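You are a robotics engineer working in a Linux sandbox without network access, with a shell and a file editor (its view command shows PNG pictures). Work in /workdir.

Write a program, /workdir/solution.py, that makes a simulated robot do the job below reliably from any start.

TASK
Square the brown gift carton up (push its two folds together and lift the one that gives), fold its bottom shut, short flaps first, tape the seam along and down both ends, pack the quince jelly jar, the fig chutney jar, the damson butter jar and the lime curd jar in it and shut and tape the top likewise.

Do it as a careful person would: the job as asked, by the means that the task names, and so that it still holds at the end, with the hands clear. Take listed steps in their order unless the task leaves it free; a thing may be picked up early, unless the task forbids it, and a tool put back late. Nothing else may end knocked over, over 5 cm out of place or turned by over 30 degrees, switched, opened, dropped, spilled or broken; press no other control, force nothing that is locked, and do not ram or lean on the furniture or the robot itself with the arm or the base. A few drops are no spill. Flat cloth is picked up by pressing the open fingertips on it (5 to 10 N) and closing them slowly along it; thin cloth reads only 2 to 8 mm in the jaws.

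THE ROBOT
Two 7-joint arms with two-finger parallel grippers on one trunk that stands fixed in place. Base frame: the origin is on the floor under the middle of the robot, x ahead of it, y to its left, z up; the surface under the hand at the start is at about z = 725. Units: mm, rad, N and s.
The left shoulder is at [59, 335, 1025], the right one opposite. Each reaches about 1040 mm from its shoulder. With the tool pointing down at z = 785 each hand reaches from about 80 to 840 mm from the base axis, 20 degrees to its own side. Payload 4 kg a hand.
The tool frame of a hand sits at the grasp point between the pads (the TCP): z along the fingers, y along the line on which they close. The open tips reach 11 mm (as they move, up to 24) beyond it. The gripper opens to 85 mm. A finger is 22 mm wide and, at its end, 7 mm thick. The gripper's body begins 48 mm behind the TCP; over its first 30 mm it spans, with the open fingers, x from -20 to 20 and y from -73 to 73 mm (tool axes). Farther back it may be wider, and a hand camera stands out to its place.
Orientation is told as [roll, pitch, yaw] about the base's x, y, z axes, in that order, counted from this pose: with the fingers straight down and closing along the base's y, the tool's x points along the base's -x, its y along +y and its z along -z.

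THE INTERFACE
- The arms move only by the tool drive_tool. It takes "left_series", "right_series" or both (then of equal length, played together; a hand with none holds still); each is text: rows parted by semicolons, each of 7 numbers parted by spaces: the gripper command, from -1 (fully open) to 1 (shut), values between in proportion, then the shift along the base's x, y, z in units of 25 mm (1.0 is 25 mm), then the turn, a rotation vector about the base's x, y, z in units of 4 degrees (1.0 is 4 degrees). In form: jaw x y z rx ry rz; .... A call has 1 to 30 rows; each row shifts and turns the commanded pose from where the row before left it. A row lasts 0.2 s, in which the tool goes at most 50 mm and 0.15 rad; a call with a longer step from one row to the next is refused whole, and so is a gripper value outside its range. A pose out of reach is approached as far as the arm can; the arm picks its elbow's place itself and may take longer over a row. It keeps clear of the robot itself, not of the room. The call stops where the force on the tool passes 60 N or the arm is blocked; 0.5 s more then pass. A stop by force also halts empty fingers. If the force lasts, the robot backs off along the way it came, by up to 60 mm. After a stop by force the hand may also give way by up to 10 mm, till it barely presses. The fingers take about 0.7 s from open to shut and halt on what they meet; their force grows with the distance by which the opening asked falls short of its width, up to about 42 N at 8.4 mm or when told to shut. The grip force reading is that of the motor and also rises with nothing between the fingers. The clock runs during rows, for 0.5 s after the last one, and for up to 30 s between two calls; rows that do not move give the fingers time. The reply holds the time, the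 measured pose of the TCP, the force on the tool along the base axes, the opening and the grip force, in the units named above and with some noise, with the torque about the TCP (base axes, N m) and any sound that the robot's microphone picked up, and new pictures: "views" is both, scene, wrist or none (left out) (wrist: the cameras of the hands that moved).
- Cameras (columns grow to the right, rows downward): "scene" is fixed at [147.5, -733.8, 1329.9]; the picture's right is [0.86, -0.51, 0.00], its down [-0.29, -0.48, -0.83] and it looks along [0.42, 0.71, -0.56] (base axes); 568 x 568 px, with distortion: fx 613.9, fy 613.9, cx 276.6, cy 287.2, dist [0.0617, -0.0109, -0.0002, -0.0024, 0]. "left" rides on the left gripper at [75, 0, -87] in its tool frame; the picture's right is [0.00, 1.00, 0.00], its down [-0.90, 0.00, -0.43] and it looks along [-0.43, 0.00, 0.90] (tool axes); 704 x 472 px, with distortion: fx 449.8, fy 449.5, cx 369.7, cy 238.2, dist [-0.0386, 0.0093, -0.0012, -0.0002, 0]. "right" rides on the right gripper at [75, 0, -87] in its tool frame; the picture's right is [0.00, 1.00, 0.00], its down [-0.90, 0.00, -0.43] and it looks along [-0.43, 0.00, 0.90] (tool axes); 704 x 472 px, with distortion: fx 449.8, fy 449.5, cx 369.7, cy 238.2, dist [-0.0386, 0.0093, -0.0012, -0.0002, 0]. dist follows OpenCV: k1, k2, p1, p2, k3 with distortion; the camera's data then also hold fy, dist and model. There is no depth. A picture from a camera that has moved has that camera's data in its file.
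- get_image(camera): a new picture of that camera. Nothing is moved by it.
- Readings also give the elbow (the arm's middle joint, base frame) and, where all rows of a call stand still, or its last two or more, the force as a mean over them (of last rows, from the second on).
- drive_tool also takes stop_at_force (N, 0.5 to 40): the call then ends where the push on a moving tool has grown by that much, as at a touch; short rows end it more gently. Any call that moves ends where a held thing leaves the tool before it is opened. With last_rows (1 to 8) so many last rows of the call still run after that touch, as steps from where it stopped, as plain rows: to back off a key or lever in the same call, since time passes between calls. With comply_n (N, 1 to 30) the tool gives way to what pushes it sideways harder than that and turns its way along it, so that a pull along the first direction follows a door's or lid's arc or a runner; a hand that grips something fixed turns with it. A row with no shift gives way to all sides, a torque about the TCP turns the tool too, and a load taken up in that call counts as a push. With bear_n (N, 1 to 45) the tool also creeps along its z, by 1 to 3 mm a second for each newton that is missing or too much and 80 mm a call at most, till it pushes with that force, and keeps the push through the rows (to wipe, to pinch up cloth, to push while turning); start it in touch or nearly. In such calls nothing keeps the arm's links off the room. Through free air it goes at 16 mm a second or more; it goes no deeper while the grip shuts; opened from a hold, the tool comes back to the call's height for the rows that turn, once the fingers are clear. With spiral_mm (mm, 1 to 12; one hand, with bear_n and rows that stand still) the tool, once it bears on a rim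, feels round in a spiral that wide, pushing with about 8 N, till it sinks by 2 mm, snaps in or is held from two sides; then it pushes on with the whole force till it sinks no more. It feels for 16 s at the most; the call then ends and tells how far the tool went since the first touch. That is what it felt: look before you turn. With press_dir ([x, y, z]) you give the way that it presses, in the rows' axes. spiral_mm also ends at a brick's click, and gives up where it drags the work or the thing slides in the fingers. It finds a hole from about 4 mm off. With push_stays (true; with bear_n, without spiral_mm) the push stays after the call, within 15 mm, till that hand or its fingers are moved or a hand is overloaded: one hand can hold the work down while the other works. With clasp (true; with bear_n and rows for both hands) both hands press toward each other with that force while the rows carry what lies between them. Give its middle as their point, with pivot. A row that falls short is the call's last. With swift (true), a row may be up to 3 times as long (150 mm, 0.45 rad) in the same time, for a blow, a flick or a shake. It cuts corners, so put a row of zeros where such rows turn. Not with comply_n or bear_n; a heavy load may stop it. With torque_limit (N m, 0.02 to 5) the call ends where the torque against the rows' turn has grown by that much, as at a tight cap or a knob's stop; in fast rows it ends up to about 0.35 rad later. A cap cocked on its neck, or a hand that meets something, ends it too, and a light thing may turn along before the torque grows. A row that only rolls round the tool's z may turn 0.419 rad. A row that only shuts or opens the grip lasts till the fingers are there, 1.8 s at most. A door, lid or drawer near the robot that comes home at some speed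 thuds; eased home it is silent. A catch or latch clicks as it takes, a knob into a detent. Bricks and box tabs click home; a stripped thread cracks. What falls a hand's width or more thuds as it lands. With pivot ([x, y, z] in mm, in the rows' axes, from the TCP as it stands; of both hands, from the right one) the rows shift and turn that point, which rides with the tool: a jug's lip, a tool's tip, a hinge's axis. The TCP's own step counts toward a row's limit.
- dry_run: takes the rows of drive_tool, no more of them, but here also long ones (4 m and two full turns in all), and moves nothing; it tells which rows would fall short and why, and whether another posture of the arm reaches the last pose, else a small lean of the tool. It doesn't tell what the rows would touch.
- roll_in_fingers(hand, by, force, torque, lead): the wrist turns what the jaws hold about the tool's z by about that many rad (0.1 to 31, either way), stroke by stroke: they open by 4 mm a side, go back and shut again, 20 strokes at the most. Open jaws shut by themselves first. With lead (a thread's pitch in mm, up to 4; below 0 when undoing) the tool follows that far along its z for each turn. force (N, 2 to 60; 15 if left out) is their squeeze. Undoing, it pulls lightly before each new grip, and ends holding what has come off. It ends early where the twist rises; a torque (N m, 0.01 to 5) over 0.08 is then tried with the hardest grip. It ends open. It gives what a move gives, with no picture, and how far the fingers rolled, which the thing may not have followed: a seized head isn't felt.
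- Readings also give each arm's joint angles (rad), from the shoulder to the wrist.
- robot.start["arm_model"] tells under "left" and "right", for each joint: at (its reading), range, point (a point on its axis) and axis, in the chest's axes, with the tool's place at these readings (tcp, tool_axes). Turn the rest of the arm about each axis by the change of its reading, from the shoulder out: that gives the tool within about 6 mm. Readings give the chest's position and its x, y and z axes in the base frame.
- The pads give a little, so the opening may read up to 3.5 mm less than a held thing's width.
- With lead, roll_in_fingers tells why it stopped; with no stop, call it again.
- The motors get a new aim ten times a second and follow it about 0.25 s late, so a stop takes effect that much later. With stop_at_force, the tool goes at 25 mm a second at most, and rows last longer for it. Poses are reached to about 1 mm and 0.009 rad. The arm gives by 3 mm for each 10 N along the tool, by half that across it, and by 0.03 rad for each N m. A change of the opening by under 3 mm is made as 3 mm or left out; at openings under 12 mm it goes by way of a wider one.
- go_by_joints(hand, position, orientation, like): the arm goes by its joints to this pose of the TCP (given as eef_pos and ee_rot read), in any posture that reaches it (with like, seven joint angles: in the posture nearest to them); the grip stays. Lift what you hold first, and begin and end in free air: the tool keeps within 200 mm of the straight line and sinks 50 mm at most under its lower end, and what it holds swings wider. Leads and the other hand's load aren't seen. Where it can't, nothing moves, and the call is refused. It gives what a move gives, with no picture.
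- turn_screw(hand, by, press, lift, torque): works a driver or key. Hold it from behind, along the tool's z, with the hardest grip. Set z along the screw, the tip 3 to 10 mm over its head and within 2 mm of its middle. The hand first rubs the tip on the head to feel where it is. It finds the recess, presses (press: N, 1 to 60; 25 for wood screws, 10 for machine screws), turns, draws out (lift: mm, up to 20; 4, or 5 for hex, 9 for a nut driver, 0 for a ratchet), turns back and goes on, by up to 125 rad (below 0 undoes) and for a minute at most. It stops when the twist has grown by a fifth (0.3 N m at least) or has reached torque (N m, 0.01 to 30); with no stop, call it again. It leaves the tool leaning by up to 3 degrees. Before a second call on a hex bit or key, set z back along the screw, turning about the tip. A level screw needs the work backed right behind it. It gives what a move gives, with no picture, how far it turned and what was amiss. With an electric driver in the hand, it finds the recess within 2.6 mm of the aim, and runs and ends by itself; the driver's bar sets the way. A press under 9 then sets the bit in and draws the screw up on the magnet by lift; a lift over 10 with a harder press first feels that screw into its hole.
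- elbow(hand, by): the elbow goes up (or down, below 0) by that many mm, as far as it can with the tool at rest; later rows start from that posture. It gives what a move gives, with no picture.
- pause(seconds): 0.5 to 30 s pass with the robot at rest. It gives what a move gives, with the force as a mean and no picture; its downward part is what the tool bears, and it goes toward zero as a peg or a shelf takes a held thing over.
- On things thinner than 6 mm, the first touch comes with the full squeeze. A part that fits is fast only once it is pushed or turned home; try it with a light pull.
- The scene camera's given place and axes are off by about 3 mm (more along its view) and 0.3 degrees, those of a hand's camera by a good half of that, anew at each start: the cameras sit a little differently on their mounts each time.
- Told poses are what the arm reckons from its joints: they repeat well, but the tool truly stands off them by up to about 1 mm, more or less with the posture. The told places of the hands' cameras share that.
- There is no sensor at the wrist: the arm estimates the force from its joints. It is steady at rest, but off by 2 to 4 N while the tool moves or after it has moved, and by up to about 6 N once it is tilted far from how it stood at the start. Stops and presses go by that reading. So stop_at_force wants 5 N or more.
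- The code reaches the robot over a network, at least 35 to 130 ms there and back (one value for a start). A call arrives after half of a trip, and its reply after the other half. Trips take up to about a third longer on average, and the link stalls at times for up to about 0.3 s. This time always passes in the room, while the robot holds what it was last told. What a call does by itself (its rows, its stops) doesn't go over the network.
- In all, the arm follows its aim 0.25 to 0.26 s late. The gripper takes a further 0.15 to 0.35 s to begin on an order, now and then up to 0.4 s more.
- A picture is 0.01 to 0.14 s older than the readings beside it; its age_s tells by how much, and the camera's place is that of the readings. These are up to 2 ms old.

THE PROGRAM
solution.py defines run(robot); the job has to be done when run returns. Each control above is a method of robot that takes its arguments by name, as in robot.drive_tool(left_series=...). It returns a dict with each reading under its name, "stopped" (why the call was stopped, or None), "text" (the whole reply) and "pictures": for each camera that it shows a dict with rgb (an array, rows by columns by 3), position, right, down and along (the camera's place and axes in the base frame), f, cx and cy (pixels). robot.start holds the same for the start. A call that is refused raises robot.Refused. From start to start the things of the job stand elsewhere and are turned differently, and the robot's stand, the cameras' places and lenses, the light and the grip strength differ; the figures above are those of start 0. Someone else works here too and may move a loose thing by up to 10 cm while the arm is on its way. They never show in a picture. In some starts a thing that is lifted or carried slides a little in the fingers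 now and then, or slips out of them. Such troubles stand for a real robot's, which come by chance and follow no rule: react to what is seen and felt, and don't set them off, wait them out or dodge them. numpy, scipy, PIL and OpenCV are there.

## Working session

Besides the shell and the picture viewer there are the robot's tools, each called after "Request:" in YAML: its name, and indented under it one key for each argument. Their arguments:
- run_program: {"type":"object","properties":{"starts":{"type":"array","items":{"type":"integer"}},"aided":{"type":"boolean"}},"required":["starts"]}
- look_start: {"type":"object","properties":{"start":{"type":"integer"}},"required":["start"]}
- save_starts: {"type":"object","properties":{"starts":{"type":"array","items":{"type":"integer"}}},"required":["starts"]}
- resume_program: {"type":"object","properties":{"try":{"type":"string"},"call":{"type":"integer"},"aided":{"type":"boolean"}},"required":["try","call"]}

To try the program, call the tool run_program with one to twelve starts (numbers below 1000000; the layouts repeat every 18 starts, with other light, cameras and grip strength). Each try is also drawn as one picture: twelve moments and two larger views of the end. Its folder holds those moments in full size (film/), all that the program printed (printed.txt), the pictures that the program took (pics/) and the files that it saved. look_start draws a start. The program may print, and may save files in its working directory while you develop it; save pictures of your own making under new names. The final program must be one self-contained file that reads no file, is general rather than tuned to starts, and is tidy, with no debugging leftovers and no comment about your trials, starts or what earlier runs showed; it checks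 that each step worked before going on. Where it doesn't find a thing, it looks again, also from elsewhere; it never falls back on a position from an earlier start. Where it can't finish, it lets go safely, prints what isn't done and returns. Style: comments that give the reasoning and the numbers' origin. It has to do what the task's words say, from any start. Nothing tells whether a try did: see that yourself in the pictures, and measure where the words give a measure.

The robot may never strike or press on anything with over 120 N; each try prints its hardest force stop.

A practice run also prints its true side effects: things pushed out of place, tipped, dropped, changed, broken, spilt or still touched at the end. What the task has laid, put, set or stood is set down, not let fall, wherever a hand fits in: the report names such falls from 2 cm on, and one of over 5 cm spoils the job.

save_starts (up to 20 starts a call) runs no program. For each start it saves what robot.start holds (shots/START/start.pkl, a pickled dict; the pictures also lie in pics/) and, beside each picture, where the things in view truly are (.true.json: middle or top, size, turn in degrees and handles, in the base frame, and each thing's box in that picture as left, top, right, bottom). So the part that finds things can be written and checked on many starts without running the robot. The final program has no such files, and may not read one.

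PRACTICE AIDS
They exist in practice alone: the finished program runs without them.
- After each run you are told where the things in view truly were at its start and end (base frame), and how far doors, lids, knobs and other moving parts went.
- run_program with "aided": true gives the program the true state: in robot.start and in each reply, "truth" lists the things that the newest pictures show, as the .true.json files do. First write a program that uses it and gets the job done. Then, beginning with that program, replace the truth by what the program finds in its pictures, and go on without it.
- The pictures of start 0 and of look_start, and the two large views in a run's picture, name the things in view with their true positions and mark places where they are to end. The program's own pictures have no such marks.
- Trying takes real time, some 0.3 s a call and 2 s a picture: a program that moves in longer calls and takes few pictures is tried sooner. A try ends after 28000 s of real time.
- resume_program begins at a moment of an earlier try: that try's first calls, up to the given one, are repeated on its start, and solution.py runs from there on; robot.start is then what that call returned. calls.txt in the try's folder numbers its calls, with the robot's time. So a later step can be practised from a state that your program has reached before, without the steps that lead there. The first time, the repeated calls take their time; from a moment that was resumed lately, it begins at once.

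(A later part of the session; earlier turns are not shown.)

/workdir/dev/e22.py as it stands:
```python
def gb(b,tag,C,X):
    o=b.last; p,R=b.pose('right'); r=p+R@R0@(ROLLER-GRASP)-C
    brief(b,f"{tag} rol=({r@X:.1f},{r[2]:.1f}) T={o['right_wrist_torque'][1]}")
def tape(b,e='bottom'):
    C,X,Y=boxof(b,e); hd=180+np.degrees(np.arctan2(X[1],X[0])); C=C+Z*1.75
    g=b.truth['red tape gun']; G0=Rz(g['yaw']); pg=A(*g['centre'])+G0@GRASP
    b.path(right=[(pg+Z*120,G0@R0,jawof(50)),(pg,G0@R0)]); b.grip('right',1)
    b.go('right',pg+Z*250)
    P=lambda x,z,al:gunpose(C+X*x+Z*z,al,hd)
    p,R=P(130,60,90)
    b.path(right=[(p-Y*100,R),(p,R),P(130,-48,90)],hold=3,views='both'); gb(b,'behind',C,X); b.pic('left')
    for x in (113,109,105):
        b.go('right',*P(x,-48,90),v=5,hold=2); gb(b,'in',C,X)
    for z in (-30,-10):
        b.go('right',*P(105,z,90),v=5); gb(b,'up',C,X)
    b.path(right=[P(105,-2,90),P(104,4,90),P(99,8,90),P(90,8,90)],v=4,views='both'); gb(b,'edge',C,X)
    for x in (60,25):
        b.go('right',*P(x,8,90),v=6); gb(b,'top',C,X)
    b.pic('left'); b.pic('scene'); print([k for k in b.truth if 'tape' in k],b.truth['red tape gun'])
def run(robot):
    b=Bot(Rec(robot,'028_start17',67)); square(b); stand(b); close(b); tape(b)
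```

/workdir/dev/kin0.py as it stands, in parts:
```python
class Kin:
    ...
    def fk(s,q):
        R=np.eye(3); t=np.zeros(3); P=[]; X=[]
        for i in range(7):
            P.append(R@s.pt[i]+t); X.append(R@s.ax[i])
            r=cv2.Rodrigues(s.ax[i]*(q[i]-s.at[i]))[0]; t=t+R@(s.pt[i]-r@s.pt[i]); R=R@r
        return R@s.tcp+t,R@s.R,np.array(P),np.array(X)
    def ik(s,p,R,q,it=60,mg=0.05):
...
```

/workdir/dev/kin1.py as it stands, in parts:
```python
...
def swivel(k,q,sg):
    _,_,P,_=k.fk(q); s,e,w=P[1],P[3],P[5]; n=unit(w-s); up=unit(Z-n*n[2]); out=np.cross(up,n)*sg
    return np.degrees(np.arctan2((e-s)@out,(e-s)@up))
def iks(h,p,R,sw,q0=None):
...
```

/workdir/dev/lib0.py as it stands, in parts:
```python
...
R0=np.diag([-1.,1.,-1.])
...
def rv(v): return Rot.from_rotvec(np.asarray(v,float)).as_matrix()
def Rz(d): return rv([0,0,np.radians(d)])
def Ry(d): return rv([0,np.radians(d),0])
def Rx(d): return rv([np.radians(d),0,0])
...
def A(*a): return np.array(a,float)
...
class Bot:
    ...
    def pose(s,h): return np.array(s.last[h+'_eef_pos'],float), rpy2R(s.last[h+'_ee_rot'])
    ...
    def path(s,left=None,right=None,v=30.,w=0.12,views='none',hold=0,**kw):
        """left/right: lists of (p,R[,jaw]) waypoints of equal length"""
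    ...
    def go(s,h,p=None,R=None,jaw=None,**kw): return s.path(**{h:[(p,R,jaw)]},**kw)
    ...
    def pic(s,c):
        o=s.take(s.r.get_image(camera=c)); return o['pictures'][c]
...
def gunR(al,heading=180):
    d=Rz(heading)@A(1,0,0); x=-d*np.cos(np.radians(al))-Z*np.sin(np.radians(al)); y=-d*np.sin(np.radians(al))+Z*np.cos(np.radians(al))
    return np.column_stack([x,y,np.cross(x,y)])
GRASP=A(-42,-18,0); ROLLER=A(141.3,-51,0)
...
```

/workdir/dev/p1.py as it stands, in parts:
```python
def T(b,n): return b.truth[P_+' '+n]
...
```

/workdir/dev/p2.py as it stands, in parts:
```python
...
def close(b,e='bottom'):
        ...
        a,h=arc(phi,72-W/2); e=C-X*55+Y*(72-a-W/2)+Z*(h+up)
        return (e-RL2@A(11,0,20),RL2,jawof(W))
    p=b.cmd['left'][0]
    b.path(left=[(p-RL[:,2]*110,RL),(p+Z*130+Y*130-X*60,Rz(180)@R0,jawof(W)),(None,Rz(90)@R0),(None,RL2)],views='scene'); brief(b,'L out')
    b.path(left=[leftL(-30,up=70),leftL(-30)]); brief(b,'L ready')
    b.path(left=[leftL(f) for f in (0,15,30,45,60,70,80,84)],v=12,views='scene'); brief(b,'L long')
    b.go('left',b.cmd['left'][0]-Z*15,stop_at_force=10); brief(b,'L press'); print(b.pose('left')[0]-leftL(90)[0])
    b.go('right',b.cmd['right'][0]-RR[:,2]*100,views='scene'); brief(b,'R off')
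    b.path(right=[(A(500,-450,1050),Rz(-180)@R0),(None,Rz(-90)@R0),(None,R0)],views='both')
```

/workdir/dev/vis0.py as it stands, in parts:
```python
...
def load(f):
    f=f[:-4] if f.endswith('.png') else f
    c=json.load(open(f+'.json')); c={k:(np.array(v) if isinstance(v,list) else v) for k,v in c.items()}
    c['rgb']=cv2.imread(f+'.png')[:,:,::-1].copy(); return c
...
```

```bash
cd /workdir/dev; python - <<'EOF'
s=open('p2.py').read()
s=s.replace("    b.path(right=[(A(500,-450,1050),Rz(-180)@R0),(None,Rz(-90)@R0),(None,R0)],views='both')\n","")
open('p2.py','w').write(s)
s=open('e22.py').read()
s="""RG=Rz(180)@R0
def gunpose(c,al,heading=180):
    G=gunR(al,heading); return (np.asarray(c,float)+G@(GRASP-ROLLER),G@RG)
"""+s.replace('p+R@R0@(','p+R@RG.T@(').replace('G0@R0','G0@RG').replace("67))","65))").replace("b.path(right=[(pg+Z*120","b.path(right=[(A(500,-450,1000),RG),(pg+Z*120")
s=s.replace("b.path(right=[(p-Y*100,R),(p,R)","b.path(right=[(A(520,-450,1050),Rx(60)@Rz(-30)@RG),(p-Y*100,R),(p,R)")
open('e22.py','w').write(s)
EOF
cat lib0.py lib1.py p1.py p2.py e22.py > ../solution.py
```

```text
(no output)
```

Request:
resume_program:
  try: "028_start17"
  call: 65
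  aided: true

```text
start 17: the program ran to its end; ended at 193 s after 16 calls; force stops 0; side effects: pc carton back bottom is still touched; pc carton front bottom is still touched; pc gun is still touched; picture: runs/030_start17/film.png
truly, at the start (base frame, mm): brown gift carton middle [478.0, -160.0, 727.0], turned -97.0 degrees; quince jelly jar middle [424.0, 155.0, 760.0], turned -123.0 degrees; brown gift carton inside top [436.0, -154.0, 798.0], turned -97.0 degrees; fig chutney jar middle [393.0, 75.0, 760.0], turned -114.0 degrees; damson butter jar middle [508.0, 123.0, 760.0], turned -105.0 degrees; lime curd jar middle [476.0, 42.0, 760.0], turned -96.0 degrees; yellow jar tray middle [450.0, 99.0, 731.0], turned -111.0 degrees; brown gift carton back wall middle [460.0, -298.0, 736.0], turned to 178.0 degrees (shut 90.0, open 0.0); brown gift carton left wall middle [481.0, -135.0, 733.0], turned to 2.0 degrees (shut 90.0, open 0.0); brown gift carton left top flap middle [560.0, -145.0, 733.0], turned to 0.0 degrees (shut 90.0, open 0.0); brown gift carton back top flap middle [543.0, -309.0, 736.0], turned to 0.0 degrees (shut 90.0, open 0.0); brown gift carton front top flap middle [561.0, -171.0, 727.0], turned to 0.0 degrees (shut 90.0, open 0.0); brown gift carton right wall middle [457.0, -324.0, 729.0], turned to 2.0 degrees (shut 90.0, open 0.0); brown gift carton right top flap middle [536.0, -334.0, 729.0], turned to -0.0 degrees (shut 90.0, open 0.0); brown gift carton left bottom flap middle [402.0, -124.0, 733.0], turned to 0.0 degrees (shut 90.0, open 0.0); brown gift carton back bottom flap middle [377.0, -288.0, 736.0], turned to 0.0 degrees (shut 90.0, open 0.0)
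truly, at the end (base frame, mm): brown gift carton middle [492.0, -306.0, 844.0], turned 2.0 degrees; brown gift carton inside top [490.0, -235.0, 886.0], turned 2.0 degrees; brown gift carton left bottom flap middle [432.0, -238.0, 888.0], turned to 89.7 degrees (shut 90.0, open 0.0); brown gift carton back bottom flap middle [496.0, -198.0, 893.0], turned to 88.6 degrees (shut 90.0, open 0.0); brown gift carton front bottom flap middle [491.0, -271.0, 892.0], turned to 90.0 degrees (shut 90.0, open 0.0); red tape gun middle [569.0, -209.0, 1035.0], turned 92.0 degrees; brown gift carton left wall middle [397.0, -237.0, 844.0], turned to 87.2 degrees (shut 90.0, open 0.0); brown gift carton back wall middle [495.0, -163.0, 844.0], turned to 92.8 degrees (shut 90.0, open 0.0); brown gift carton right bottom flap middle [555.0, -231.0, 888.0], turned to 89.7 degrees (shut 90.0, open 0.0); brown gift carton left top flap middle [396.0, -237.0, 764.0], turned to -1.0 degrees (shut 90.0, open 0.0); brown gift carton right wall middle [590.0, -232.0, 844.0], turned to 87.2 degrees (shut 90.0, open 0.0); brown gift carton front top flap middle [492.0, -305.0, 760.0], turned to 1.7 degrees (shut 90.0, open 0.0); brown gift carton right top flap middle [590.0, -232.0, 764.0], turned to -0.0 degrees (shut 90.0, open 0.0); yellow jar tray middle [450.0, 99.0, 731.0], turned -111.0 degrees; parcel leaflet middle [839.0, -294.0, 858.0], turned -72.0 degrees
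truly, parts that move: brown gift carton back wall turns from 90 (shut) to 0 (open) degrees: 178 at the start, 92.7 to 178 on the way, 92.8 at the end; brown gift carton left wall turns from 90 (shut) to 0 (open) degrees: 2 at the start, 2 to 87.3 on the way, 87.2 at the end; brown gift carton left top flap turns from 90 (shut) to 0 (open) degrees: 0 at the start, -1 to 0 on the way, -1 at the end; brown gift carton back top flap turns from 90 (shut) to 0 (open) degrees: 0 at the start, -0.4 to 3.4 on the way, -0.2 at the end; brown gift carton front top flap turns from 90 (shut) to 0 (open) degrees: 0 at the start, -1.4 to 1.9 on the way, 1.7 at the end; brown gift carton right wall turns from 90 (shut) to 0 (open) degrees: 2 at the start, 2 to 87.3 on the way, 87.2 at the end; brown gift carton right top flap turns from 90 (shut) to 0 (open) degrees: -0 at the start, -0 to -0 on the way, -0 at the end; brown gift carton left bottom flap turns from 90 (shut) to 0 (open) degrees: 0 at the start, 0 to 94.4 on the way, 89.7 at the end
[65] R off LF=[3,1,10] RF=[0,1,2] c=[492, -307, 844] yaw=2 tilt=90 LW=87 BW=93 b:90,90,90,88 t:-1,-0,2,-0 
[70] behind rol=(131.0,-49.3) T=0.17 LF=[3,0,10] RF=[-2,1,-3] c=[492, -306, 844] yaw=2 tilt=90 LW=87 BW=93 b:90,90,90,89 t:-1,-0,2,-0 
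[72] in rol=(114.3,-48.6) T=0.13 LF=[3,0,10] RF=[-2,0,-4] c=[492, -306, 844] yaw=2 tilt=90 LW=87 BW=93 b:90,90,90,89 t:-1,-0,2,-0 
[73] in rol=(109.7,-49.4) T=0.18 LF=[3,0,10] RF=[-2,1,-4] c=[492, -306, 844] yaw=2 tilt=90 LW=87 BW=93 b:90,90,90,89 t:-1,-0,2,-0 
[74] in rol=(106.5,-49.2) T=0.11 LF=[3,0,10] RF=[-1,0,-2] c=[492, -306, 844] yaw=2 tilt=90 LW=87 BW=93 b:90,90,90,89 t:-1,-0,2,-0 
[75] up rol=(106.1,-31.2) T=0.14 LF=[3,0,10] RF=[-2,1,-2] c=[492, -306, 844] yaw=2 tilt=90 LW=87 BW=93 b:90,90,90,89 t:-1,-0,2,-0 
[76] up rol=(106.2,-11.3) T=-0.04 LF=[3,0,10] RF=[-2,1,-3] c=[492, -306, 844] yaw=2 tilt=90 LW=87 BW=93 b:90,90,90,89 t:-1,-0,2,-0 
[77] edge rol=(91.4,7.6) T=0.16 LF=[3,0,10] RF=[-3,0,-2] c=[492, -306, 844] yaw=2 tilt=90 LW=87 BW=93 b:90,90,90,89 t:-1,-0,2,-0 
[78] top rol=(61.8,7.0) T=0.15 LF=[3,0,10] RF=[-1,0,-3] c=[492, -306, 844] yaw=2 tilt=90 LW=87 BW=93 b:90,90,90,89 t:-1,-0,2,-0 
[79] top rol=(26.0,6.6) T=0.07 LF=[3,0,10] RF=[-1,1,-3] c=[492, -306, 844] yaw=2 tilt=90 LW=87 BW=93 b:90,90,90,89 t:-1,-0,2,-0 
['red tape gun'] {'name': 'red tape gun', 'centre': [569.0, -209.0, 1035.0], 'size': [307.0, 125.0, 58.0], 'yaw': 92.0, 'tilt': 125, 'foot_top_z': [892.0, 1178.0], 'handles': [[553.0, -262.0, 1112.0]]}
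```

View /workdir/runs/030_start17/film.png

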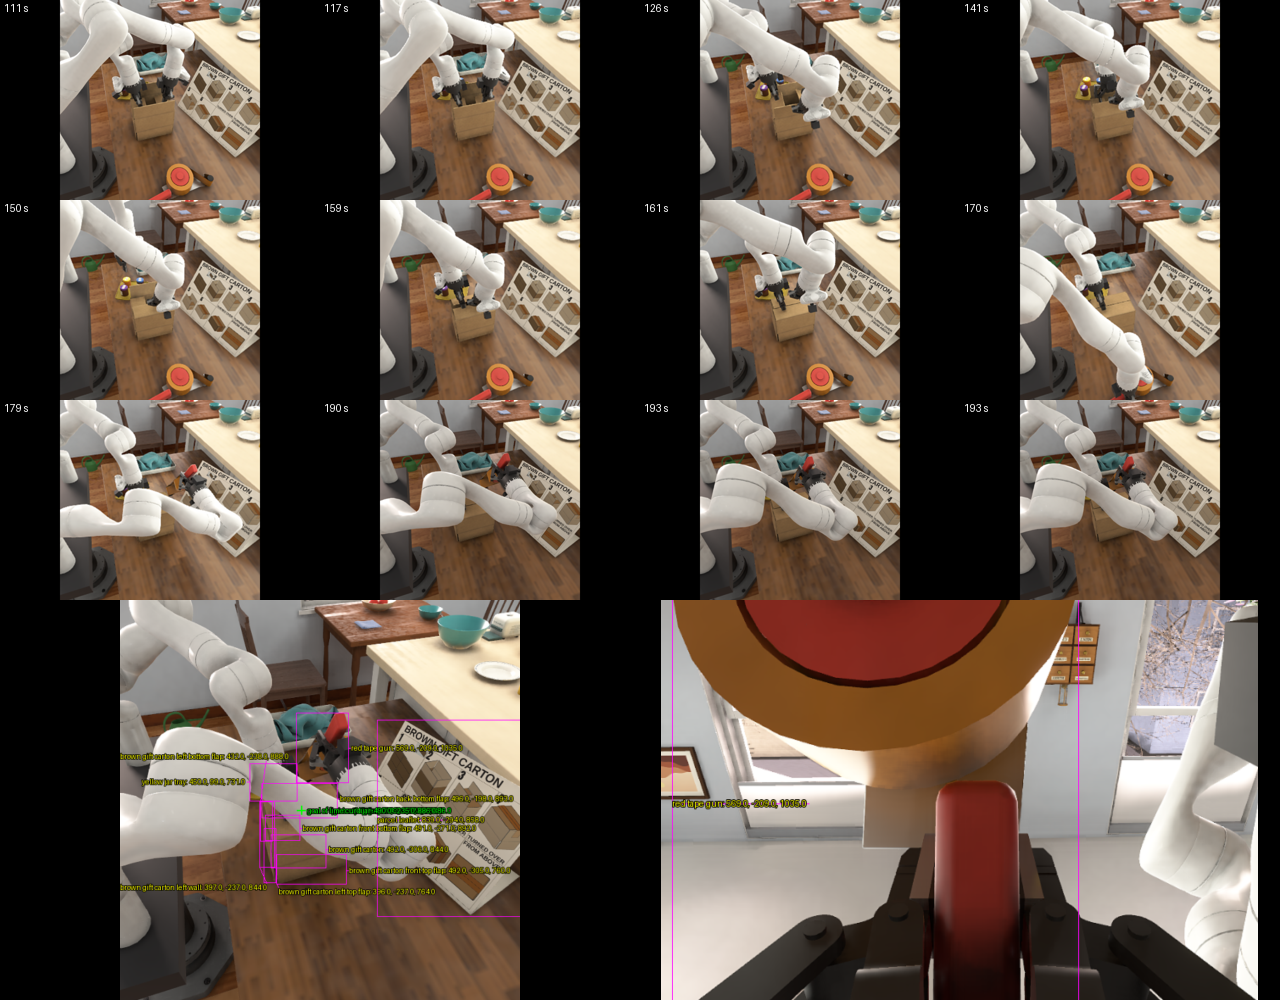

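```bash
cd /workdir; python - <<'EOF'
import pickle
for run in('029_start17','030_start17','011_start15','012_start15'):
    try: f=open(f'runs/{run}/rec.pkl','rb')
    except Exception as e: print(e); continue
    k=0; last=None
    try:
        while True:
            n,a,o=pickle.load(f)
            if isinstance(o,dict) and (k>=65 or '15' in run):
                g=[t for t in o.get('truth') or [] if 'gun' in t['name']]
                if g and (g[0]['tilt'],)!=last or k in(66,67,68,69): print(run,k,n,o.get('right_eef_pos'),o.get('right_ee_rot'),o.get('right_grip_width'),o.get('right_grip_force'),o.get('right_wrist_torque'),g and (g[0]['centre'],g[0]['tilt'])); last=g and (g[0]['tilt'],)
            k+=1
    except EOFError: pass
EOF
```

```text
029_start17 66 drive_tool [499.7, -451.0, 1049.1] [-0.003, 0.0, -1.344] 0.0 21.0 [-0.02, 0.26, 0.05] []
029_start17 67 drive_tool [499.9, -451.0, 1049.7] [0.002, -0.002, 0.0] 0.0 20.8 [0.05, -0.02, -0.08] ([485.0, -568.0, 754.0], 0)
029_start17 68 drive_tool [446.8, -593.5, 752.7] [-0.005, 0.002, 0.171] 49.6 0.0 [-0.09, 0.06, 0.0] ([485.0, -568.0, 754.0], 0)
029_start17 69 drive_tool [446.4, -594.0, 753.1] [-0.004, 0.0, 0.173] 22.1 25.6 [0.04, 0.02, -0.02] ([485.0, -570.0, 754.0], 0)
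029_start17 70 drive_tool [446.1, -594.3, 1003.4] [-0.005, 0.009, 0.173] 22.1 25.5 [-0.25, 0.14, -0.1] ([491.0, -569.0, 977.0], 35)
029_start17 71 drive_tool [508.4, -515.8, 1042.7] [0.326, 0.393, -0.164] 22.1 25.8 [-0.25, 0.38, 0.0] ([550.0, -498.0, 1007.0], 60)
030_start17 66 drive_tool [447.3, -594.1, 752.9] [-0.007, -0.002, -2.967] 49.6 0.0 [0.0, 0.21, 0.03] ([485.0, -568.0, 754.0], 0)
030_start17 67 drive_tool [446.8, -593.7, 753.1] [-0.007, -0.002, -2.965] 22.1 26.3 [0.09, 0.03, 0.06] ([485.0, -569.0, 754.0], 0)
030_start17 68 drive_tool [446.7, -594.5, 1003.6] [-0.004, -0.01, -2.967] 22.1 25.5 [-0.11, 0.29, -0.15] ([491.0, -569.0, 978.0], 35)
030_start17 69 drive_tool [657.3, -231.8, 1028.1] [-0.825, -1.571, 2.417] 22.1 25.4 [-0.22, 0.1, -0.33] ([674.0, -206.0, 980.0], 124)
030_start17 70 drive_tool [657.4, -231.6, 1027.8] [2.306, -1.571, -0.711] 22.1 26.0 [-0.3, 0.17, -0.31] ([674.0, -206.0, 979.0], 125)
011_start15 0 start [464.3, -283.6, 1021.7] [0.0, 0.0, 0.0] 85.1 0.0 [0.0, 0.0, 0.0] ([417.0, -553.0, 754.0], 0)
011_start15 4 drive_tool [373.7, -569.7, 953.4] [-0.001, 0.0, -0.033] 22.0 36.5 [0.15, 0.24, -0.04] ([418.0, -553.0, 954.0], 1)
011_start15 5 drive_tool [433.6, -300.3, 952.1] [1.571, 0.786, 0.0] 22.0 37.0 [0.26, 0.27, 0.33] ([477.0, -300.0, 934.0], 91)
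011_start15 6 drive_tool [433.5, -300.1, 907.7] [1.571, 0.784, 0.0] 22.0 37.2 [0.13, 0.41, 0.38] ([477.0, -300.0, 890.0], 90)
012_start15 0 start [464.3, -283.6, 1021.7] [0.0, 0.0, 0.0] 85.1 0.0 [0.0, 0.0, 0.0] ([417.0, -553.0, 754.0], 0)
012_start15 4 drive_tool [373.7, -569.7, 953.4] [-0.001, 0.0, -0.033] 22.0 36.5 [0.15, 0.24, -0.04] ([418.0, -553.0, 954.0], 1)
012_start15 5 drive_tool [433.6, -300.3, 952.1] [1.571, 0.786, 0.0] 22.0 37.0 [0.26, 0.27, 0.33] ([477.0, -300.0, 934.0], 91)
012_start15 6 drive_tool [433.5, -300.1, 907.7] [1.571, 0.784, 0.0] 22.0 37.2 [0.13, 0.41, 0.38] ([477.0, -300.0, 890.0], 90)
012_start15 23 drive_tool [453.3, -319.8, 956.7] [1.54, 1.571, -0.031] 22.0 36.2 [0.34, 0.1, 0.01] ([471.0, -321.0, 914.0], 89)
012_start15 25 drive_tool [610.1, -321.1, 906.0] [-1.569, 1.054, 3.14] 22.0 37.4 [0.04, 0.05, 0.35] ([604.0, -322.0, 861.0], 90)
012_start15 29 drive_tool [540.1, -320.1, 915.9] [-1.57, 1.049, -3.142] 22.0 37.0 [0.37, -0.05, 0.43] ([534.0, -321.0, 871.0], 89)
```

```bash
cd /workdir/dev; cat > t5.py <<'EOF'
exec(open('kin1.py').read())
import glob
for k in range(18):
    T={}
    for f in glob.glob(f'/workdir/shots/{k}/pics/*.true.json'):
        j=json.load(open(f))
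        for t in (j if isinstance(j,list) else j.get('things',[])): T[t['name']]=t
    g=T.get('red tape gun'); c=T['brown gift carton']; tr=T['yellow jar tray']; lf=T.get('parcel leaflet')
    a=np.radians(tr['yaw']); ext=95*abs(np.sin(a))+100*abs(np.cos(a))
    s=f"{k:2d} carton {c['centre'][:2]} {c['yaw']:.0f} tray {tr['centre'][:2]} {tr['yaw']:.0f} ymin {tr['centre'][1]-ext:.0f} leaf {lf and (lf['centre'][:2],lf['yaw'])}"
    if g:
        G=Rz(g['yaw']); p=A(*g['centre'])+G@A(-45,-18,0); w=p-G@Ry(-35)@A(0,0,-310)
        s+=f" gun {g['centre'][:2]} {g['yaw']:.0f} wristd {np.linalg.norm(w-A(59,-335,1025)):.0f}"
    print(s.replace('.0',''))
EOF
python t5.py
```

```text
 0 carton [524, -174] -74 tray [531, 95] -132 ymin -43 leaf None
 1 carton [585, -184] -84 tray [551, 89] 172 ymin -23 leaf None
 2 carton [513, -157] 177 tray [398, 116] -169 ymin -0 leaf ([830, -250], -90)
 3 carton [415, -131] -118 tray [512, 163] -162 ymin 39 leaf ([771, -58], -89) gun [429, -421] -14 wristd 158Traceback (most recent call last):
  File "/workdir/dev/t5.py", line 8, in <module>
    g=T.get('red tape gun'); c=T['brown gift carton']; tr=T['yellow jar tray']; lf=T.get('parcel leaflet')
                                                          ~^^^^^^^^^^^^^^^^^^^
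KeyError: 'yellow jar tray'
```

```bash
cd /workdir/dev; sed -i "s/tr=T\['yellow jar tray'\]/tr=[t for n,t in T.items() if 'tray' in n][0]/; s/s=f\"{k:2d} carton/s=f\"{k:2d} {tr['name'][:6]} carton/" t5.py; sed -i "s/tr=\[t for n,t in T.items() if 'tray' in n\]\[0\]/tr=([t for n,t in T.items() if 'tray' in n]+[dict(name='?',centre=[0,0],yaw=0)])[0]/" t5.py; python t5.py
```

```text
 0 yellow carton [524, -174] -74 tray [531, 95] -132 ymin -43 leaf None
 1 yellow carton [585, -184] -84 tray [551, 89] 172 ymin -23 leaf None
 2 yellow carton [513, -157] 177 tray [398, 116] -169 ymin -0 leaf ([830, -250], -90)
 3 yellow carton [415, -131] -118 tray [512, 163] -162 ymin 39 leaf ([771, -58], -89) gun [429, -421] -14 wristd 158
 4 ? carton [417, -181] -114 tray [0, 0] 0 ymin -100 leaf ([782, -164], -93)
 5 yellow carton [469, -143] -96 tray [454, 174] 22 ymin 46 leaf None
 6 yellow carton [517, -225] -102 tray [409, 127] 5 ymin 19 leaf ([830, -283], -87)
 7 yellow carton [465, -88] -115 tray [481, 196] 76 ymin 80 leaf None
 8 yellow carton [473, -199] -79 tray [497, 103] -106 ymin -16 leaf ([768, -193], -98)
 9 yellow carton [506, -110] -73 tray [602, 135] -88 ymin 37 leaf None
10 yellow carton [510, -167] -97 tray [424, 112] 102 ymin -2 leaf None
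11 yellow carton [502, -130] -106 tray [578, 139] -62 ymin 8 leaf None
12 ? carton [588, -136] -113 tray [0, 0] 0 ymin -100 leaf None gun [525, -447] -27 wristd 261
13 ? carton [535, -37] -84 tray [0, 0] 0 ymin -100 leaf ([835, -118], -105)
14 yellow carton [498, -177] -99 tray [538, 95] -78 ymin -19 leaf None gun [520, -514] -3 wristd 302
15 yellow carton [444, -229] -91 tray [544, 13] 108 ymin -108 leaf None gun [417, -553] -2 wristd 266
16 yellow carton [530, -128] -87 tray [597, 133] -85 ymin 30 leaf None gun [468, -471] 5 wristd 257
17 yellow carton [478, -160] -97 tray [450, 99] -111 ymin -26 leaf None
```

```bash
cd /workdir; ls runs/030_start17/pics | grep png | tail -12; cat dev/mont.py; python dev/mont.py tmp/m.png 2 0.9 $(ls runs/030_start17/pics/*_left.png | tail -2)
```

```text
096_scene.png
103_right.png
103_scene.png
104_left.png
110_right.png
110_scene.png
113_left.png
114_scene.png
import sys,cv2,numpy as np,os
# mont.py out cols scale files...
out,cols,sc=sys.argv[1],int(sys.argv[2]),float(sys.argv[3]); fs=sys.argv[4:]
ims=[]
for f in fs:
    im=cv2.imread(f); im=cv2.resize(im,None,fx=sc,fy=sc,interpolation=cv2.INTER_AREA if sc<1 else cv2.INTER_CUBIC)
    cv2.putText(im,os.path.basename(f)[:-4],(5,18),0,0.6,(0,255,255),2); ims.append(im)
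H=max(i.shape[0] for i in ims); W=max(i.shape[1] for i in ims)
rows=(len(ims)+cols-1)//cols
M=np.zeros((rows*H,cols*W,3),np.uint8)
for k,i in enumerate(ims): M[k//cols*H:k//cols*H+i.shape[0],k%cols*W:k%cols*W+i.shape[1]]=i
cv2.imwrite(out,M)
```

View /workdir/tmp/m.png

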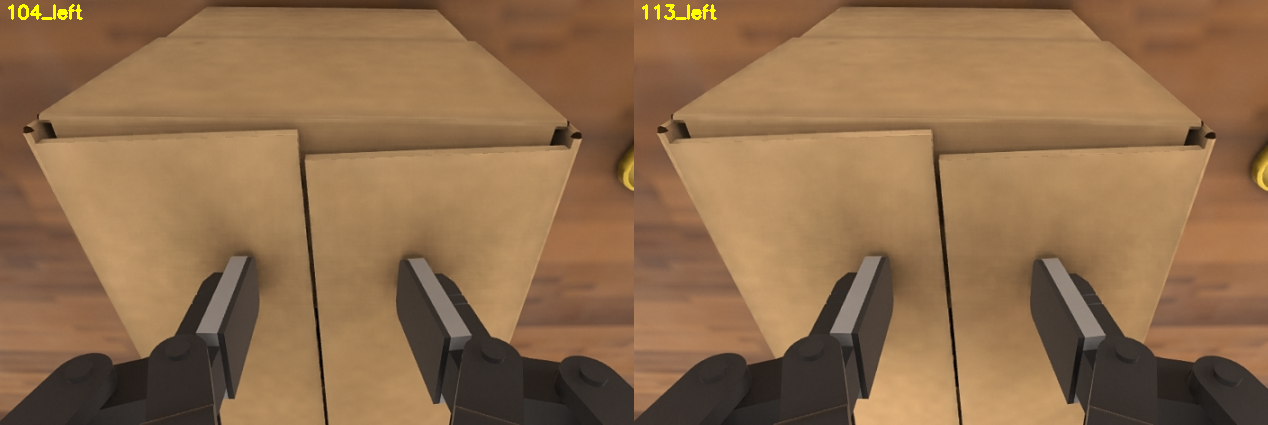

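```bash
cd /workdir/dev; python - <<'EOF'
s=open('e22.py').read()
s=s.replace("    b.go('right',pg+Z*250)\n","""    PV=A(141.3,-51,-29); pv=A(*g['centre'])+G0@PV
    def up(t,lift=0):
        G=G0@Ry(25*t*t)@Rx(75*t); return (pv+Z*(12*np.sqrt(1-G[2,2]**2)+lift)+G@(GRASP-PV),G@RG)
    def inhand(tag):
        p,R=b.pose('right'); G=R@RG.T; g=b.truth['red tape gun']; c=G.T@(A(*g['centre'])-p)+GRASP; h=G.T@(A(*g['handles'][0])-p)+GRASP
        print(f'[{b.r.k}]',tag,np.round(c,1),np.round(h,1),g['tilt'],round(np.degrees(np.arccos(G[2,2]))),b.last['right_force'],b.last['right_wrist_torque'])
    b.pic('right'); inhand('grip')
    for T in((.1,.2,.3),(.45,.6),(.8,1)):
        b.path(right=[up(t) for t in T],w=0.08,views='scene'); inhand(T[-1])
    b.go('right',b.cmd['right'][0]+Z*100,G0@Ry(35)@Rx(90)@RG,views='both'); inhand('up')
""").replace("(A(520,-450,1050),Rx(60)@Rz(-30)@RG),","(A(500,-450,1050),Ry(60)@Rx(90)@RG),").replace("'028_start17',65","'030_start17',67").replace("gb(b,'behind',C,X); b.pic('left')","gb(b,'behind',C,X); inhand('behind')")
open('e22.py','w').write(s)
EOF
cat lib0.py lib1.py p1.py p2.py e22.py > ../solution.py
```

```text
(no output)
```

Request:
resume_program:
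  try: "030_start17"
  call: 67
  aided: true

```text
start 17: the program crashed; ended at 177 s after 4 calls; force stops 0; side effects: pc gun was pushed out of place; pc carton back bottom is still touched; pc carton front bottom is still touched; pc gun is still touched; picture: runs/031_start17/film.png
truly, at the start (base frame, mm): brown gift carton middle [478.0, -160.0, 727.0], turned -97.0 degrees; quince jelly jar middle [424.0, 155.0, 760.0], turned -123.0 degrees; brown gift carton inside top [436.0, -154.0, 798.0], turned -97.0 degrees; fig chutney jar middle [393.0, 75.0, 760.0], turned -114.0 degrees; damson butter jar middle [508.0, 123.0, 760.0], turned -105.0 degrees; lime curd jar middle [476.0, 42.0, 760.0], turned -96.0 degrees; yellow jar tray middle [450.0, 99.0, 731.0], turned -111.0 degrees; brown gift carton back wall middle [460.0, -298.0, 736.0], turned to 178.0 degrees (shut 90.0, open 0.0); brown gift carton left wall middle [481.0, -135.0, 733.0], turned to 2.0 degrees (shut 90.0, open 0.0); brown gift carton left top flap middle [560.0, -145.0, 733.0], turned to 0.0 degrees (shut 90.0, open 0.0); brown gift carton back top flap middle [543.0, -309.0, 736.0], turned to 0.0 degrees (shut 90.0, open 0.0); brown gift carton front top flap middle [561.0, -171.0, 727.0], turned to 0.0 degrees (shut 90.0, open 0.0); brown gift carton right wall middle [457.0, -324.0, 729.0], turned to 2.0 degrees (shut 90.0, open 0.0); brown gift carton right top flap middle [536.0, -334.0, 729.0], turned to -0.0 degrees (shut 90.0, open 0.0); brown gift carton left bottom flap middle [402.0, -124.0, 733.0], turned to 0.0 degrees (shut 90.0, open 0.0); brown gift carton back bottom flap middle [377.0, -288.0, 736.0], turned to 0.0 degrees (shut 90.0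, open 0.0)
truly, at the end (base frame, mm): brown gift carton middle [492.0, -306.0, 844.0], turned 2.0 degrees; brown gift carton inside top [490.0, -235.0, 886.0], turned 2.0 degrees; fig chutney jar middle [393.0, 75.0, 760.0], turned -114.0 degrees; brown gift carton left bottom flap middle [432.0, -238.0, 888.0], turned to 89.7 degrees (shut 90.0, open 0.0); brown gift carton back bottom flap middle [496.0, -198.0, 893.0], turned to 88.5 degrees (shut 90.0, open 0.0); brown gift carton front bottom flap middle [491.0, -271.0, 892.0], turned to 90.0 degrees (shut 90.0, open 0.0); red tape gun middle [507.0, -606.0, 816.0], turned 11.0 degrees; brown gift carton left wall middle [397.0, -237.0, 844.0], turned to 87.2 degrees (shut 90.0, open 0.0); brown gift carton back wall middle [495.0, -163.0, 844.0], turned to 92.8 degrees (shut 90.0, open 0.0); brown gift carton right bottom flap middle [555.0, -231.0, 888.0], turned to 89.7 degrees (shut 90.0, open 0.0); brown gift carton left top flap middle [396.0, -237.0, 764.0], turned to -1.0 degrees (shut 90.0, open 0.0); brown gift carton right wall middle [590.0, -232.0, 844.0], turned to 87.2 degrees (shut 90.0, open 0.0); brown gift carton front top flap middle [492.0, -305.0, 760.0], turned to 1.8 degrees (shut 90.0, open 0.0); brown gift carton right top flap middle [590.0, -232.0, 764.0], turned to -0.0 degrees (shut 90.0, open 0.0); yellow jar tray middle [450.0, 99.0, 731.0], turned -111.0 degrees; parcel leaflet middle [839.0, -294.0, 858.0], turned -72.0 degrees
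truly, parts that move: brown gift carton back wall turns from 90 (shut) to 0 (open) degrees: 178 at the start, 92.8 to 178 on the way, 92.8 at the end; brown gift carton left wall turns from 90 (shut) to 0 (open) degrees: 2 at the start, 2 to 87.2 on the way, 87.2 at the end; brown gift carton left top flap turns from 90 (shut) to 0 (open) degrees: 0 at the start, -1 to 0 on the way, -1 at the end; brown gift carton back top flap turns from 90 (shut) to 0 (open) degrees: 0 at the start, 0 to 0 on the way, 0 at the end; brown gift carton front top flap turns from 90 (shut) to 0 (open) degrees: 0 at the start, 0 to 1.9 on the way, 1.8 at the end; brown gift carton right wall turns from 90 (shut) to 0 (open) degrees: 2 at the start, 2 to 87.2 on the way, 87.2 at the end; brown gift carton right top flap turns from 90 (shut) to 0 (open) degrees: -0 at the start, -0 to -0 on the way, -0 at the end; brown gift carton left bottom flap turns from 90 (shut) to 0 (open) degrees: 0 at the start, 0 to 89.7 on the way, 89.7 at the end
[68] grip [-0.1 -0.4  0.9] [-93.6 -18.2   0.8] 0 0 [1.1, 0.5, 0.8] [0.09, 0.03, 0.06]
[69] 0.3 [ 0.5 -0.7  0.7] [-93.8 -18.4   1.3] 22 23 [0.6, 0.8, -0.9] [-0.39, 0.1, -0.19]
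[70] 0.6 [ 1.  -0.2 -0.7] [-92.6 -18.1   2.4] 46 46 [-0.5, 0.7, -1.4] [-0.15, 0.02, -0.13]
   # right hand out of reach, approached as far as the arm can: row 2 (row 2: joint 6 at its end (1 is at the shoulder); short by 5.0 mm and 0.052 rad)
Traceback (most recent call last):
  File "solution.py", line 316, in run
    b=Bot(Rec(robot,'030_start17',67)); square(b); stand(b); close(b); tape(b)
                                                                       ~~~~^^^
  File "solution.py", line 302, in tape
    b.path(right=[up(t) for t in T],w=0.08,views='scene'); inhand(T[-1])
    ~~~~~~^^^^^^^^^^^^^^^^^^^^^^^^^^^^^^^^^^^^^^^^^^^^^^^
  File "solution.py", line 167, in path2
    return _path(s,left=left,right=right,**kw)
  File "solution.py", line 60, in path
    if e>20: raise RuntimeError(f'{h} short by {e:.0f}')
             ^^^^^^^^^^^^^^^^^^^^^^^^^^^^^^^^^^^^^^^^^^^
RuntimeError: right short by 47
```

```bash
cd /workdir/dev; cat >> kin1.py <<'EOF'
def follow(h,q,W,tag=''):
    k=K[h]; p,R,_,_=k.fk(q); Q=[q]; bad=0
    for w in W:
        p1=p if w[0] is None else w[0]; R1=R if w[1] is None else w[1]
        dr=Rot.from_matrix(R1@R.T).as_rotvec(); n=int(max(1,np.linalg.norm(p1-p)/30,np.linalg.norm(dr)/0.12))
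        for i in range(1,n+1):
            q,ok=k.ik(p+(p1-p)*i/n,rv(dr*i/n)@R,q,mg=0); Q.append(q); bad+=not ok
        p,R=p1,R1
    Q=np.degrees(Q); sg=1 if h=='left' else -1
    print(f"{tag:14s} {'BAD%d'%bad if bad else 'ok'} sw {swivel(k,np.radians(Q[0]),sg):.0f}->{swivel(k,q,sg):.0f} q2max {Q[:,1].max():.0f} q4 {Q[:,3].min():.0f}..{Q[:,3].max():.0f} q5 {Q[:,4].min():.0f}..{Q[:,4].max():.0f} q6 {Q[:,5].min():.0f}..{Q[:,5].max():.0f} q7 {Q[:,6].min():.0f}..{Q[:,6].max():.0f} elbow {np.round(k.fk(q)[2][3])}")
    return q
RG=Rz(180)@R0
def gunpose(c,al,heading=180):
    G=gunR(al,heading); return (np.asarray(c,float)+G@(GRASP-ROLLER),G@RG)
EOF
cat > t6.py <<'EOF'
exec(open('kin1.py').read())
PV=A(141.3,-51,-29)
for gc,yaw in(((485,-568),10),((429,-421),-14),((525,-447),-27),((417,-553),-2)):
  for sw in(10,45,70):
    G0=Rz(yaw); c=A(*gc,754); pv=c+G0@PV
    def up(t,lift=0):
        G=G0@Ry(25*t*t)@Rx(75*t); return (pv+Z*(12*np.sqrt(1-G[2,2]**2)+lift)+G@(GRASP-PV),G@RG)
    q=iks('right',*up(0),sw)
    q=follow('right',q,[up(t) for t in(.2,.4,.6,.8,1)],f'{gc[0]} {yaw} {sw}')
    P=lambda x,z,al:gunpose(A(495+x,-230,894+z),al)
    q=follow('right',q,[(up(1)[0]+Z*100,G0@Ry(35)@Rx(90)@RG),(A(500,-450,1050),Ry(60)@Rx(90)@RG),P(130,60,90),P(130,-48,90),P(110,12,90),P(0,12,90),P(-97,12,40),P(-110,-48,40),P(-110,-48,65)],'   tape')
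EOF
python t6.py
```

```text
485 10 10      BAD4 sw 10->65 q2max 88 q4 28..102 q5 -0..16 q6 35..117 q7 10..46 elbow [ 223. -718. 1044.]
   tape        BAD8 sw 65->88 q2max 99 q4 28..134 q5 -14..17 q6 48..117 q7 -91..10 elbow [ 103. -749. 1039.]
485 10 45      BAD4 sw 45->65 q2max 88 q4 28..101 q5 1..60 q6 54..117 q7 -5..40 elbow [ 223. -718. 1044.]
   tape        BAD8 sw 65->88 q2max 99 q4 28..134 q5 -14..17 q6 48..117 q7 -91..10 elbow [ 103. -749. 1039.]
485 10 70      BAD4 sw 70->65 q2max 88 q4 28..101 q5 1..77 q6 74..117 q7 -14..40 elbow [ 223. -718. 1044.]
   tape        BAD8 sw 65->88 q2max 99 q4 28..134 q5 -14..17 q6 48..117 q7 -91..10 elbow [ 103. -749. 1039.]
429 -14 10     ok sw 10->52 q2max 80 q4 81..127 q5 -6..29 q6 19..84 q7 -26..14 elbow [ 111. -741. 1102.]
   tape        ok sw 52->44 q2max 80 q4 57..134 q5 -47..-6 q6 56..103 q7 -75..11 elbow [ 157. -675. 1245.]
429 -14 45     ok sw 45->83 q2max 96 q4 81..126 q5 17..72 q6 45..86 q7 -67..-10 elbow [  60. -750.  990.]
   tape        ok sw 83->76 q2max 96 q4 57..134 q5 -25..17 q6 48..96 q7 -86..-13 elbow [ 108. -741. 1100.]
429 -14 70     ok sw 70->100 q2max 105 q4 81..126 q5 29..81 q6 67..91 q7 -74..-22 elbow [  54. -738.  922.]
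   tape        ok sw 100->91 q2max 105 q4 57..134 q5 -11..29 q6 48..95 q7 -93..-25 elbow [ 103. -749. 1020.]
525 -27 10     ok sw 10->53 q2max 81 q4 79..109 q5 -14..18 q6 30..75 q7 -28..10 elbow [ 123. -740. 1097.]
   tape        ok sw 53->47 q2max 81 q4 57..134 q5 -46..-14 q6 55..102 q7 -76..8 elbow [ 152. -682. 1236.]
525 -27 45     ok sw 45->89 q2max 99 q4 78..108 q5 19..62 q6 47..75 q7 -65..-19 elbow [  71. -747.  964.]
   tape        ok sw 89->84 q2max 99 q4 57..134 q5 -18..19 q6 48..96 q7 -89..-20 elbow [ 104. -747. 1060.]
525 -27 70     ok sw 70->108 q2max 109 q4 78..108 q5 35..78 q6 67..81 q7 -75..-32 elbow [  72. -730.  894.]
   tape        ok sw 108->100 q2max 110 q4 57..134 q5 -3..35 q6 49..95 q7 -98..-32 elbow [ 106. -746.  975.]
417 -2 10      BAD2 sw 10->69 q2max 91 q4 41..116 q5 -4..21 q6 26..117 q7 5..38 elbow [ 153. -741. 1025.]
   tape        BAD4 sw 69->88 q2max 99 q4 41..134 q5 -14..13 q6 48..117 q7 -92..5 elbow [ 103. -749. 1035.]
417 -2 45      BAD2 sw 45->69 q2max 91 q4 41..115 q5 1..66 q6 50..117 q7 -24..21 elbow [ 153. -741. 1025.]
   tape        BAD4 sw 69->88 q2max 99 q4 41..134 q5 -14..13 q6 48..117 q7 -92..5 elbow [ 103. -749. 1035.]
417 -2 70      BAD2 sw 70->69 q2max 93 q4 41..115 q5 1..79 q6 72..117 q7 -33..21 elbow [ 153. -741. 1025.]
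   tape        BAD4 sw 69->88 q2max 99 q4 41..134 q5 -14..13 q6 48..117 q7 -92..5 elbow [ 103. -749. 1035.]
```

```bash
cd /workdir/dev; sed -i 's/G=G0@Ry(25\*t\*t)@Rx(75\*t); return (pv+Z/G=Rz(yaw+(-20-yaw)*t)@Ry(25*t*t)@Rx(75*t); return (pv+Z/; s/G0@Ry(35)@Rx(90)@RG/Rz(-20)@Ry(35)@Rx(90)@RG/; s/for sw in(10,45,70)/for sw in(10,45)/' t6.py; python t6.py
sed -i "s/G=G0@Ry(25\*t\*t)@Rx(75\*t); return (pv+Z/G=Rz(g['yaw']+(-20-g['yaw'])*t)@Ry(25*t*t)@Rx(75*t); return (pv+Z/; s/G0@Ry(35)@Rx(90)@RG/Rz(-20)@Ry(35)@Rx(90)@RG/" e22.py; cat lib0.py lib1.py p1.py p2.py e22.py > ../solution.py
```

```text
485 10 10      ok sw 10->29 q2max 78 q4 58..102 q5 -29..16 q6 35..98 q7 18..37 elbow [ 213. -711. 1117.]
   tape        ok sw 29->23 q2max 78 q4 58..135 q5 -61..-29 q6 70..111 q7 -69..33 elbow [ 216. -598. 1310.]
485 10 45      ok sw 45->69 q2max 91 q4 58..101 q5 3..60 q6 54..94 q7 -5..11 elbow [ 140. -743. 1027.]
   tape        ok sw 69->64 q2max 91 q4 57..134 q5 -35..3 q6 49..98 q7 -81..-4 elbow [ 122. -723. 1162.]
429 -14 10     ok sw 10->54 q2max 80 q4 89..127 q5 -7..29 q6 19..75 q7 -26..12 elbow [  81. -743. 1104.]
   tape        ok sw 54->48 q2max 80 q4 57..134 q5 -45..-7 q6 55..102 q7 -76..9 elbow [ 150. -684. 1233.]
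429 -14 45     ok sw 45->85 q2max 97 q4 89..126 q5 18..72 q6 45..77 q7 -67..-15 elbow [  28. -747.  981.]
   tape        ok sw 85->79 q2max 97 q4 57..134 q5 -23..18 q6 48..96 q7 -87..-16 elbow [ 106. -744. 1086.]
525 -27 10     ok sw 10->51 q2max 82 q4 68..109 q5 -12..18 q6 30..87 q7 -28..12 elbow [ 157. -735. 1090.]
   tape        ok sw 51->44 q2max 82 q4 57..134 q5 -47..-12 q6 57..103 q7 -75..12 elbow [ 159. -673. 1248.]
525 -27 45     ok sw 45->87 q2max 98 q4 68..108 q5 17..62 q6 48..87 q7 -65..-14 elbow [ 108. -745.  974.]
   tape        ok sw 87->81 q2max 98 q4 57..134 q5 -21..17 q6 48..96 q7 -88..-16 elbow [ 105. -746. 1074.]
417 -2 10      ok sw 10->34 q2max 77 q4 66..116 q5 -20..21 q6 26..97 q7 15..33 elbow [ 142. -731. 1125.]
   tape        ok sw 34->27 q2max 77 q4 58..134 q5 -58..-20 q6 67..109 q7 -70..29 elbow [ 202. -615. 1300.]
417 -2 45      ok sw 45->71 q2max 91 q4 66..115 q5 8..66 q6 50..94 q7 -24..5 elbow [  66. -751. 1025.]
   tape        ok sw 71->66 q2max 91 q4 57..134 q5 -34..8 q6 49..98 q7 -81..-4 elbow [ 119. -727. 1153.]
```

Request:
resume_program:
  try: "030_start17"
  call: 67
  aided: true

```text
start 17: the program ran to its end; ended at 198 s after 16 calls; force stops 0; side effects: pc carton back bottom is still touched; pc carton front bottom is still touched; pc gun is still touched; picture: runs/032_start17/film.png
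truly, at the start (base frame, mm): brown gift carton middle [478.0, -160.0, 727.0], turned -97.0 degrees; quince jelly jar middle [424.0, 155.0, 760.0], turned -123.0 degrees; brown gift carton inside top [436.0, -154.0, 798.0], turned -97.0 degrees; fig chutney jar middle [393.0, 75.0, 760.0], turned -114.0 degrees; damson butter jar middle [508.0, 123.0, 760.0], turned -105.0 degrees; lime curd jar middle [476.0, 42.0, 760.0], turned -96.0 degrees; yellow jar tray middle [450.0, 99.0, 731.0], turned -111.0 degrees; brown gift carton back wall middle [460.0, -298.0, 736.0], turned to 178.0 degrees (shut 90.0, open 0.0); brown gift carton left wall middle [481.0, -135.0, 733.0], turned to 2.0 degrees (shut 90.0, open 0.0); brown gift carton left top flap middle [560.0, -145.0, 733.0], turned to 0.0 degrees (shut 90.0, open 0.0); brown gift carton back top flap middle [543.0, -309.0, 736.0], turned to 0.0 degrees (shut 90.0, open 0.0); brown gift carton front top flap middle [561.0, -171.0, 727.0], turned to 0.0 degrees (shut 90.0, open 0.0); brown gift carton right wall middle [457.0, -324.0, 729.0], turned to 2.0 degrees (shut 90.0, open 0.0); brown gift carton right top flap middle [536.0, -334.0, 729.0], turned to -0.0 degrees (shut 90.0, open 0.0); brown gift carton left bottom flap middle [402.0, -124.0, 733.0], turned to 0.0 degrees (shut 90.0, open 0.0); brown gift carton back bottom flap middle [377.0, -288.0, 736.0], turned to 0.0 degrees (shut 90.0, open 0.0)
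truly, at the end (base frame, mm): brown gift carton middle [488.0, -307.0, 844.0], turned 1.0 degrees; brown gift carton inside top [487.0, -235.0, 886.0], turned 1.0 degrees; brown gift carton left bottom flap middle [429.0, -237.0, 888.0], turned to 89.8 degrees (shut 90.0, open 0.0); brown gift carton back bottom flap middle [492.0, -199.0, 892.0], turned to 90.2 degrees (shut 90.0, open 0.0); brown gift carton front bottom flap middle [488.0, -271.0, 892.0], turned to 90.1 degrees (shut 90.0, open 0.0); red tape gun middle [589.0, -233.0, 1049.0], turned 7.0 degrees; brown gift carton left wall middle [393.0, -237.0, 844.0], turned to 87.5 degrees (shut 90.0, open 0.0); brown gift carton back wall middle [491.0, -163.0, 844.0], turned to 92.5 degrees (shut 90.0, open 0.0); brown gift carton right bottom flap middle [551.0, -232.0, 888.0], turned to 89.8 degrees (shut 90.0, open 0.0); brown gift carton left top flap middle [392.0, -237.0, 764.0], turned to -1.0 degrees (shut 90.0, open 0.0); brown gift carton right wall middle [587.0, -233.0, 844.0], turned to 87.5 degrees (shut 90.0, open 0.0); brown gift carton front top flap middle [488.0, -306.0, 760.0], turned to 1.3 degrees (shut 90.0, open 0.0); brown gift carton right top flap middle [587.0, -233.0, 764.0], turned to -0.0 degrees (shut 90.0, open 0.0); yellow jar tray middle [450.0, 99.0, 731.0], turned -111.0 degrees; parcel leaflet middle [839.0, -294.0, 858.0], turned -72.0 degrees
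truly, parts that move: brown gift carton back wall turns from 90 (shut) to 0 (open) degrees: 178 at the start, 92.5 to 178 on the way, 92.5 at the end; brown gift carton left wall turns from 90 (shut) to 0 (open) degrees: 2 at the start, 2 to 87.5 on the way, 87.5 at the end; brown gift carton left top flap turns from 90 (shut) to 0 (open) degrees: 0 at the start, -1 to 0 on the way, -1 at the end; brown gift carton back top flap turns from 90 (shut) to 0 (open) degrees: 0 at the start, 0 to 0 on the way, 0 at the end; brown gift carton front top flap turns from 90 (shut) to 0 (open) degrees: 0 at the start, 0 to 1.9 on the way, 1.3 at the end; brown gift carton right wall turns from 90 (shut) to 0 (open) degrees: 2 at the start, 2 to 87.5 on the way, 87.5 at the end; brown gift carton right top flap turns from 90 (shut) to 0 (open) degrees: -0 at the start, -0 to -0 on the way, -0 at the end; brown gift carton left bottom flap turns from 90 (shut) to 0 (open) degrees: 0 at the start, 0 to 89.8 on the way, 89.8 at the end
[68] grip [-0.1 -0.4  0.9] [-93.6 -18.2   0.8] 0 0 [1.1, 0.5, 0.8] [0.09, 0.03, 0.06]
[69] 0.3 [-0.1 -0.7  0.7] [-93.2 -18.3   1.4] 22 23 [0.0, 0.4, -0.6] [-0.26, -0.03, -0.16]
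[70] 0.6 [ 0.1 -0.6 -0.1] [-93.4 -18.3   2.3] 46 46 [-0.3, 0.7, -2.6] [-0.23, 0.32, -0.1]
[71] 1 [ 0.3 -0.6 -0.3] [-92.9 -17.9   1.9] 77 77 [-2.8, 0.4, -3.0] [-0.02, 0.29, -0.51]
[72] up [ 0.6 -0.4 -0.2] [-92.5 -17.7   2.3] 91 90 [-2.1, -0.2, -2.9] [0.07, 0.42, -0.43]
[73] behind rol=(131.2,-48.6) T=0.12 LF=[3,1,10] RF=[-2,1,-3] c=[492, -306, 844] yaw=2 tilt=90 LW=87 BW=93 b:90,90,90,89 t:-1,-0,2,-0 
[73] behind [ 0.4 -0.7 -1.2] [-92.6 -17.8   2.1] 92 90 [-2.1, 0.7, -3.4] [0.01, 0.12, -0.29]
[74] in rol=(114.4,-48.8) T=0.16 LF=[3,1,10] RF=[-2,0,-2] c=[492, -306, 844] yaw=2 tilt=90 LW=87 BW=93 b:90,90,90,89 t:-1,-0,2,-0 
[75] in rol=(111.3,-48.5) T=0.06 LF=[3,1,10] RF=[0,1,-3] c=[492, -306, 844] yaw=2 tilt=90 LW=87 BW=93 b:90,90,90,89 t:-1,-0,2,-0 
[76] in rol=(109.7,-48.8) T=-0.46 LF=[3,1,10] RF=[1,0,-3] c=[492, -306, 844] yaw=2 tilt=90 LW=87 BW=93 b:90,90,90,89 t:-1,-0,2,-0 
[77] up rol=(109.2,-31.3) T=-0.37 LF=[2,1,10] RF=[1,0,-3] c=[492, -306, 844] yaw=2 tilt=90 LW=87 BW=93 b:90,90,90,89 t:-1,-0,2,-0 
[78] up rol=(109.5,-10.8) T=-0.35 LF=[2,0,10] RF=[1,0,-3] c=[492, -306, 844] yaw=2 tilt=90 LW=87 BW=93 b:90,90,90,89 t:-1,-0,2,-0 
   # heard: rip
[79] edge rol=(98.6,7.6) T=-0.69 LF=[0,0,10] RF=[3,0,0] c=[491, -306, 845] yaw=2 tilt=90 LW=87 BW=93 b:90,90,90,90 t:-1,-0,2,-0 
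[80] top rol=(69.6,8.6) T=-0.95 LF=[0,0,9] RF=[4,1,0] c=[490, -306, 844] yaw=1 tilt=90 LW=87 BW=93 b:90,90,90,90 t:-1,-0,1,-0 
[81] top rol=(36.3,8.4) T=-1.26 LF=[-1,0,9] RF=[5,1,2] c=[488, -307, 844] yaw=1 tilt=90 LW=88 BW=92 b:90,90,90,90 t:-1,-0,1,-0 
['red tape gun'] {'name': 'red tape gun', 'centre': [589.0, -233.0, 1049.0], 'size': [307.0, 125.0, 58.0], 'yaw': 7.0, 'tilt': 92, 'foot_top_z': [883.0, 1216.0], 'handles': [[538.0, -238.0, 1129.0]]}
```

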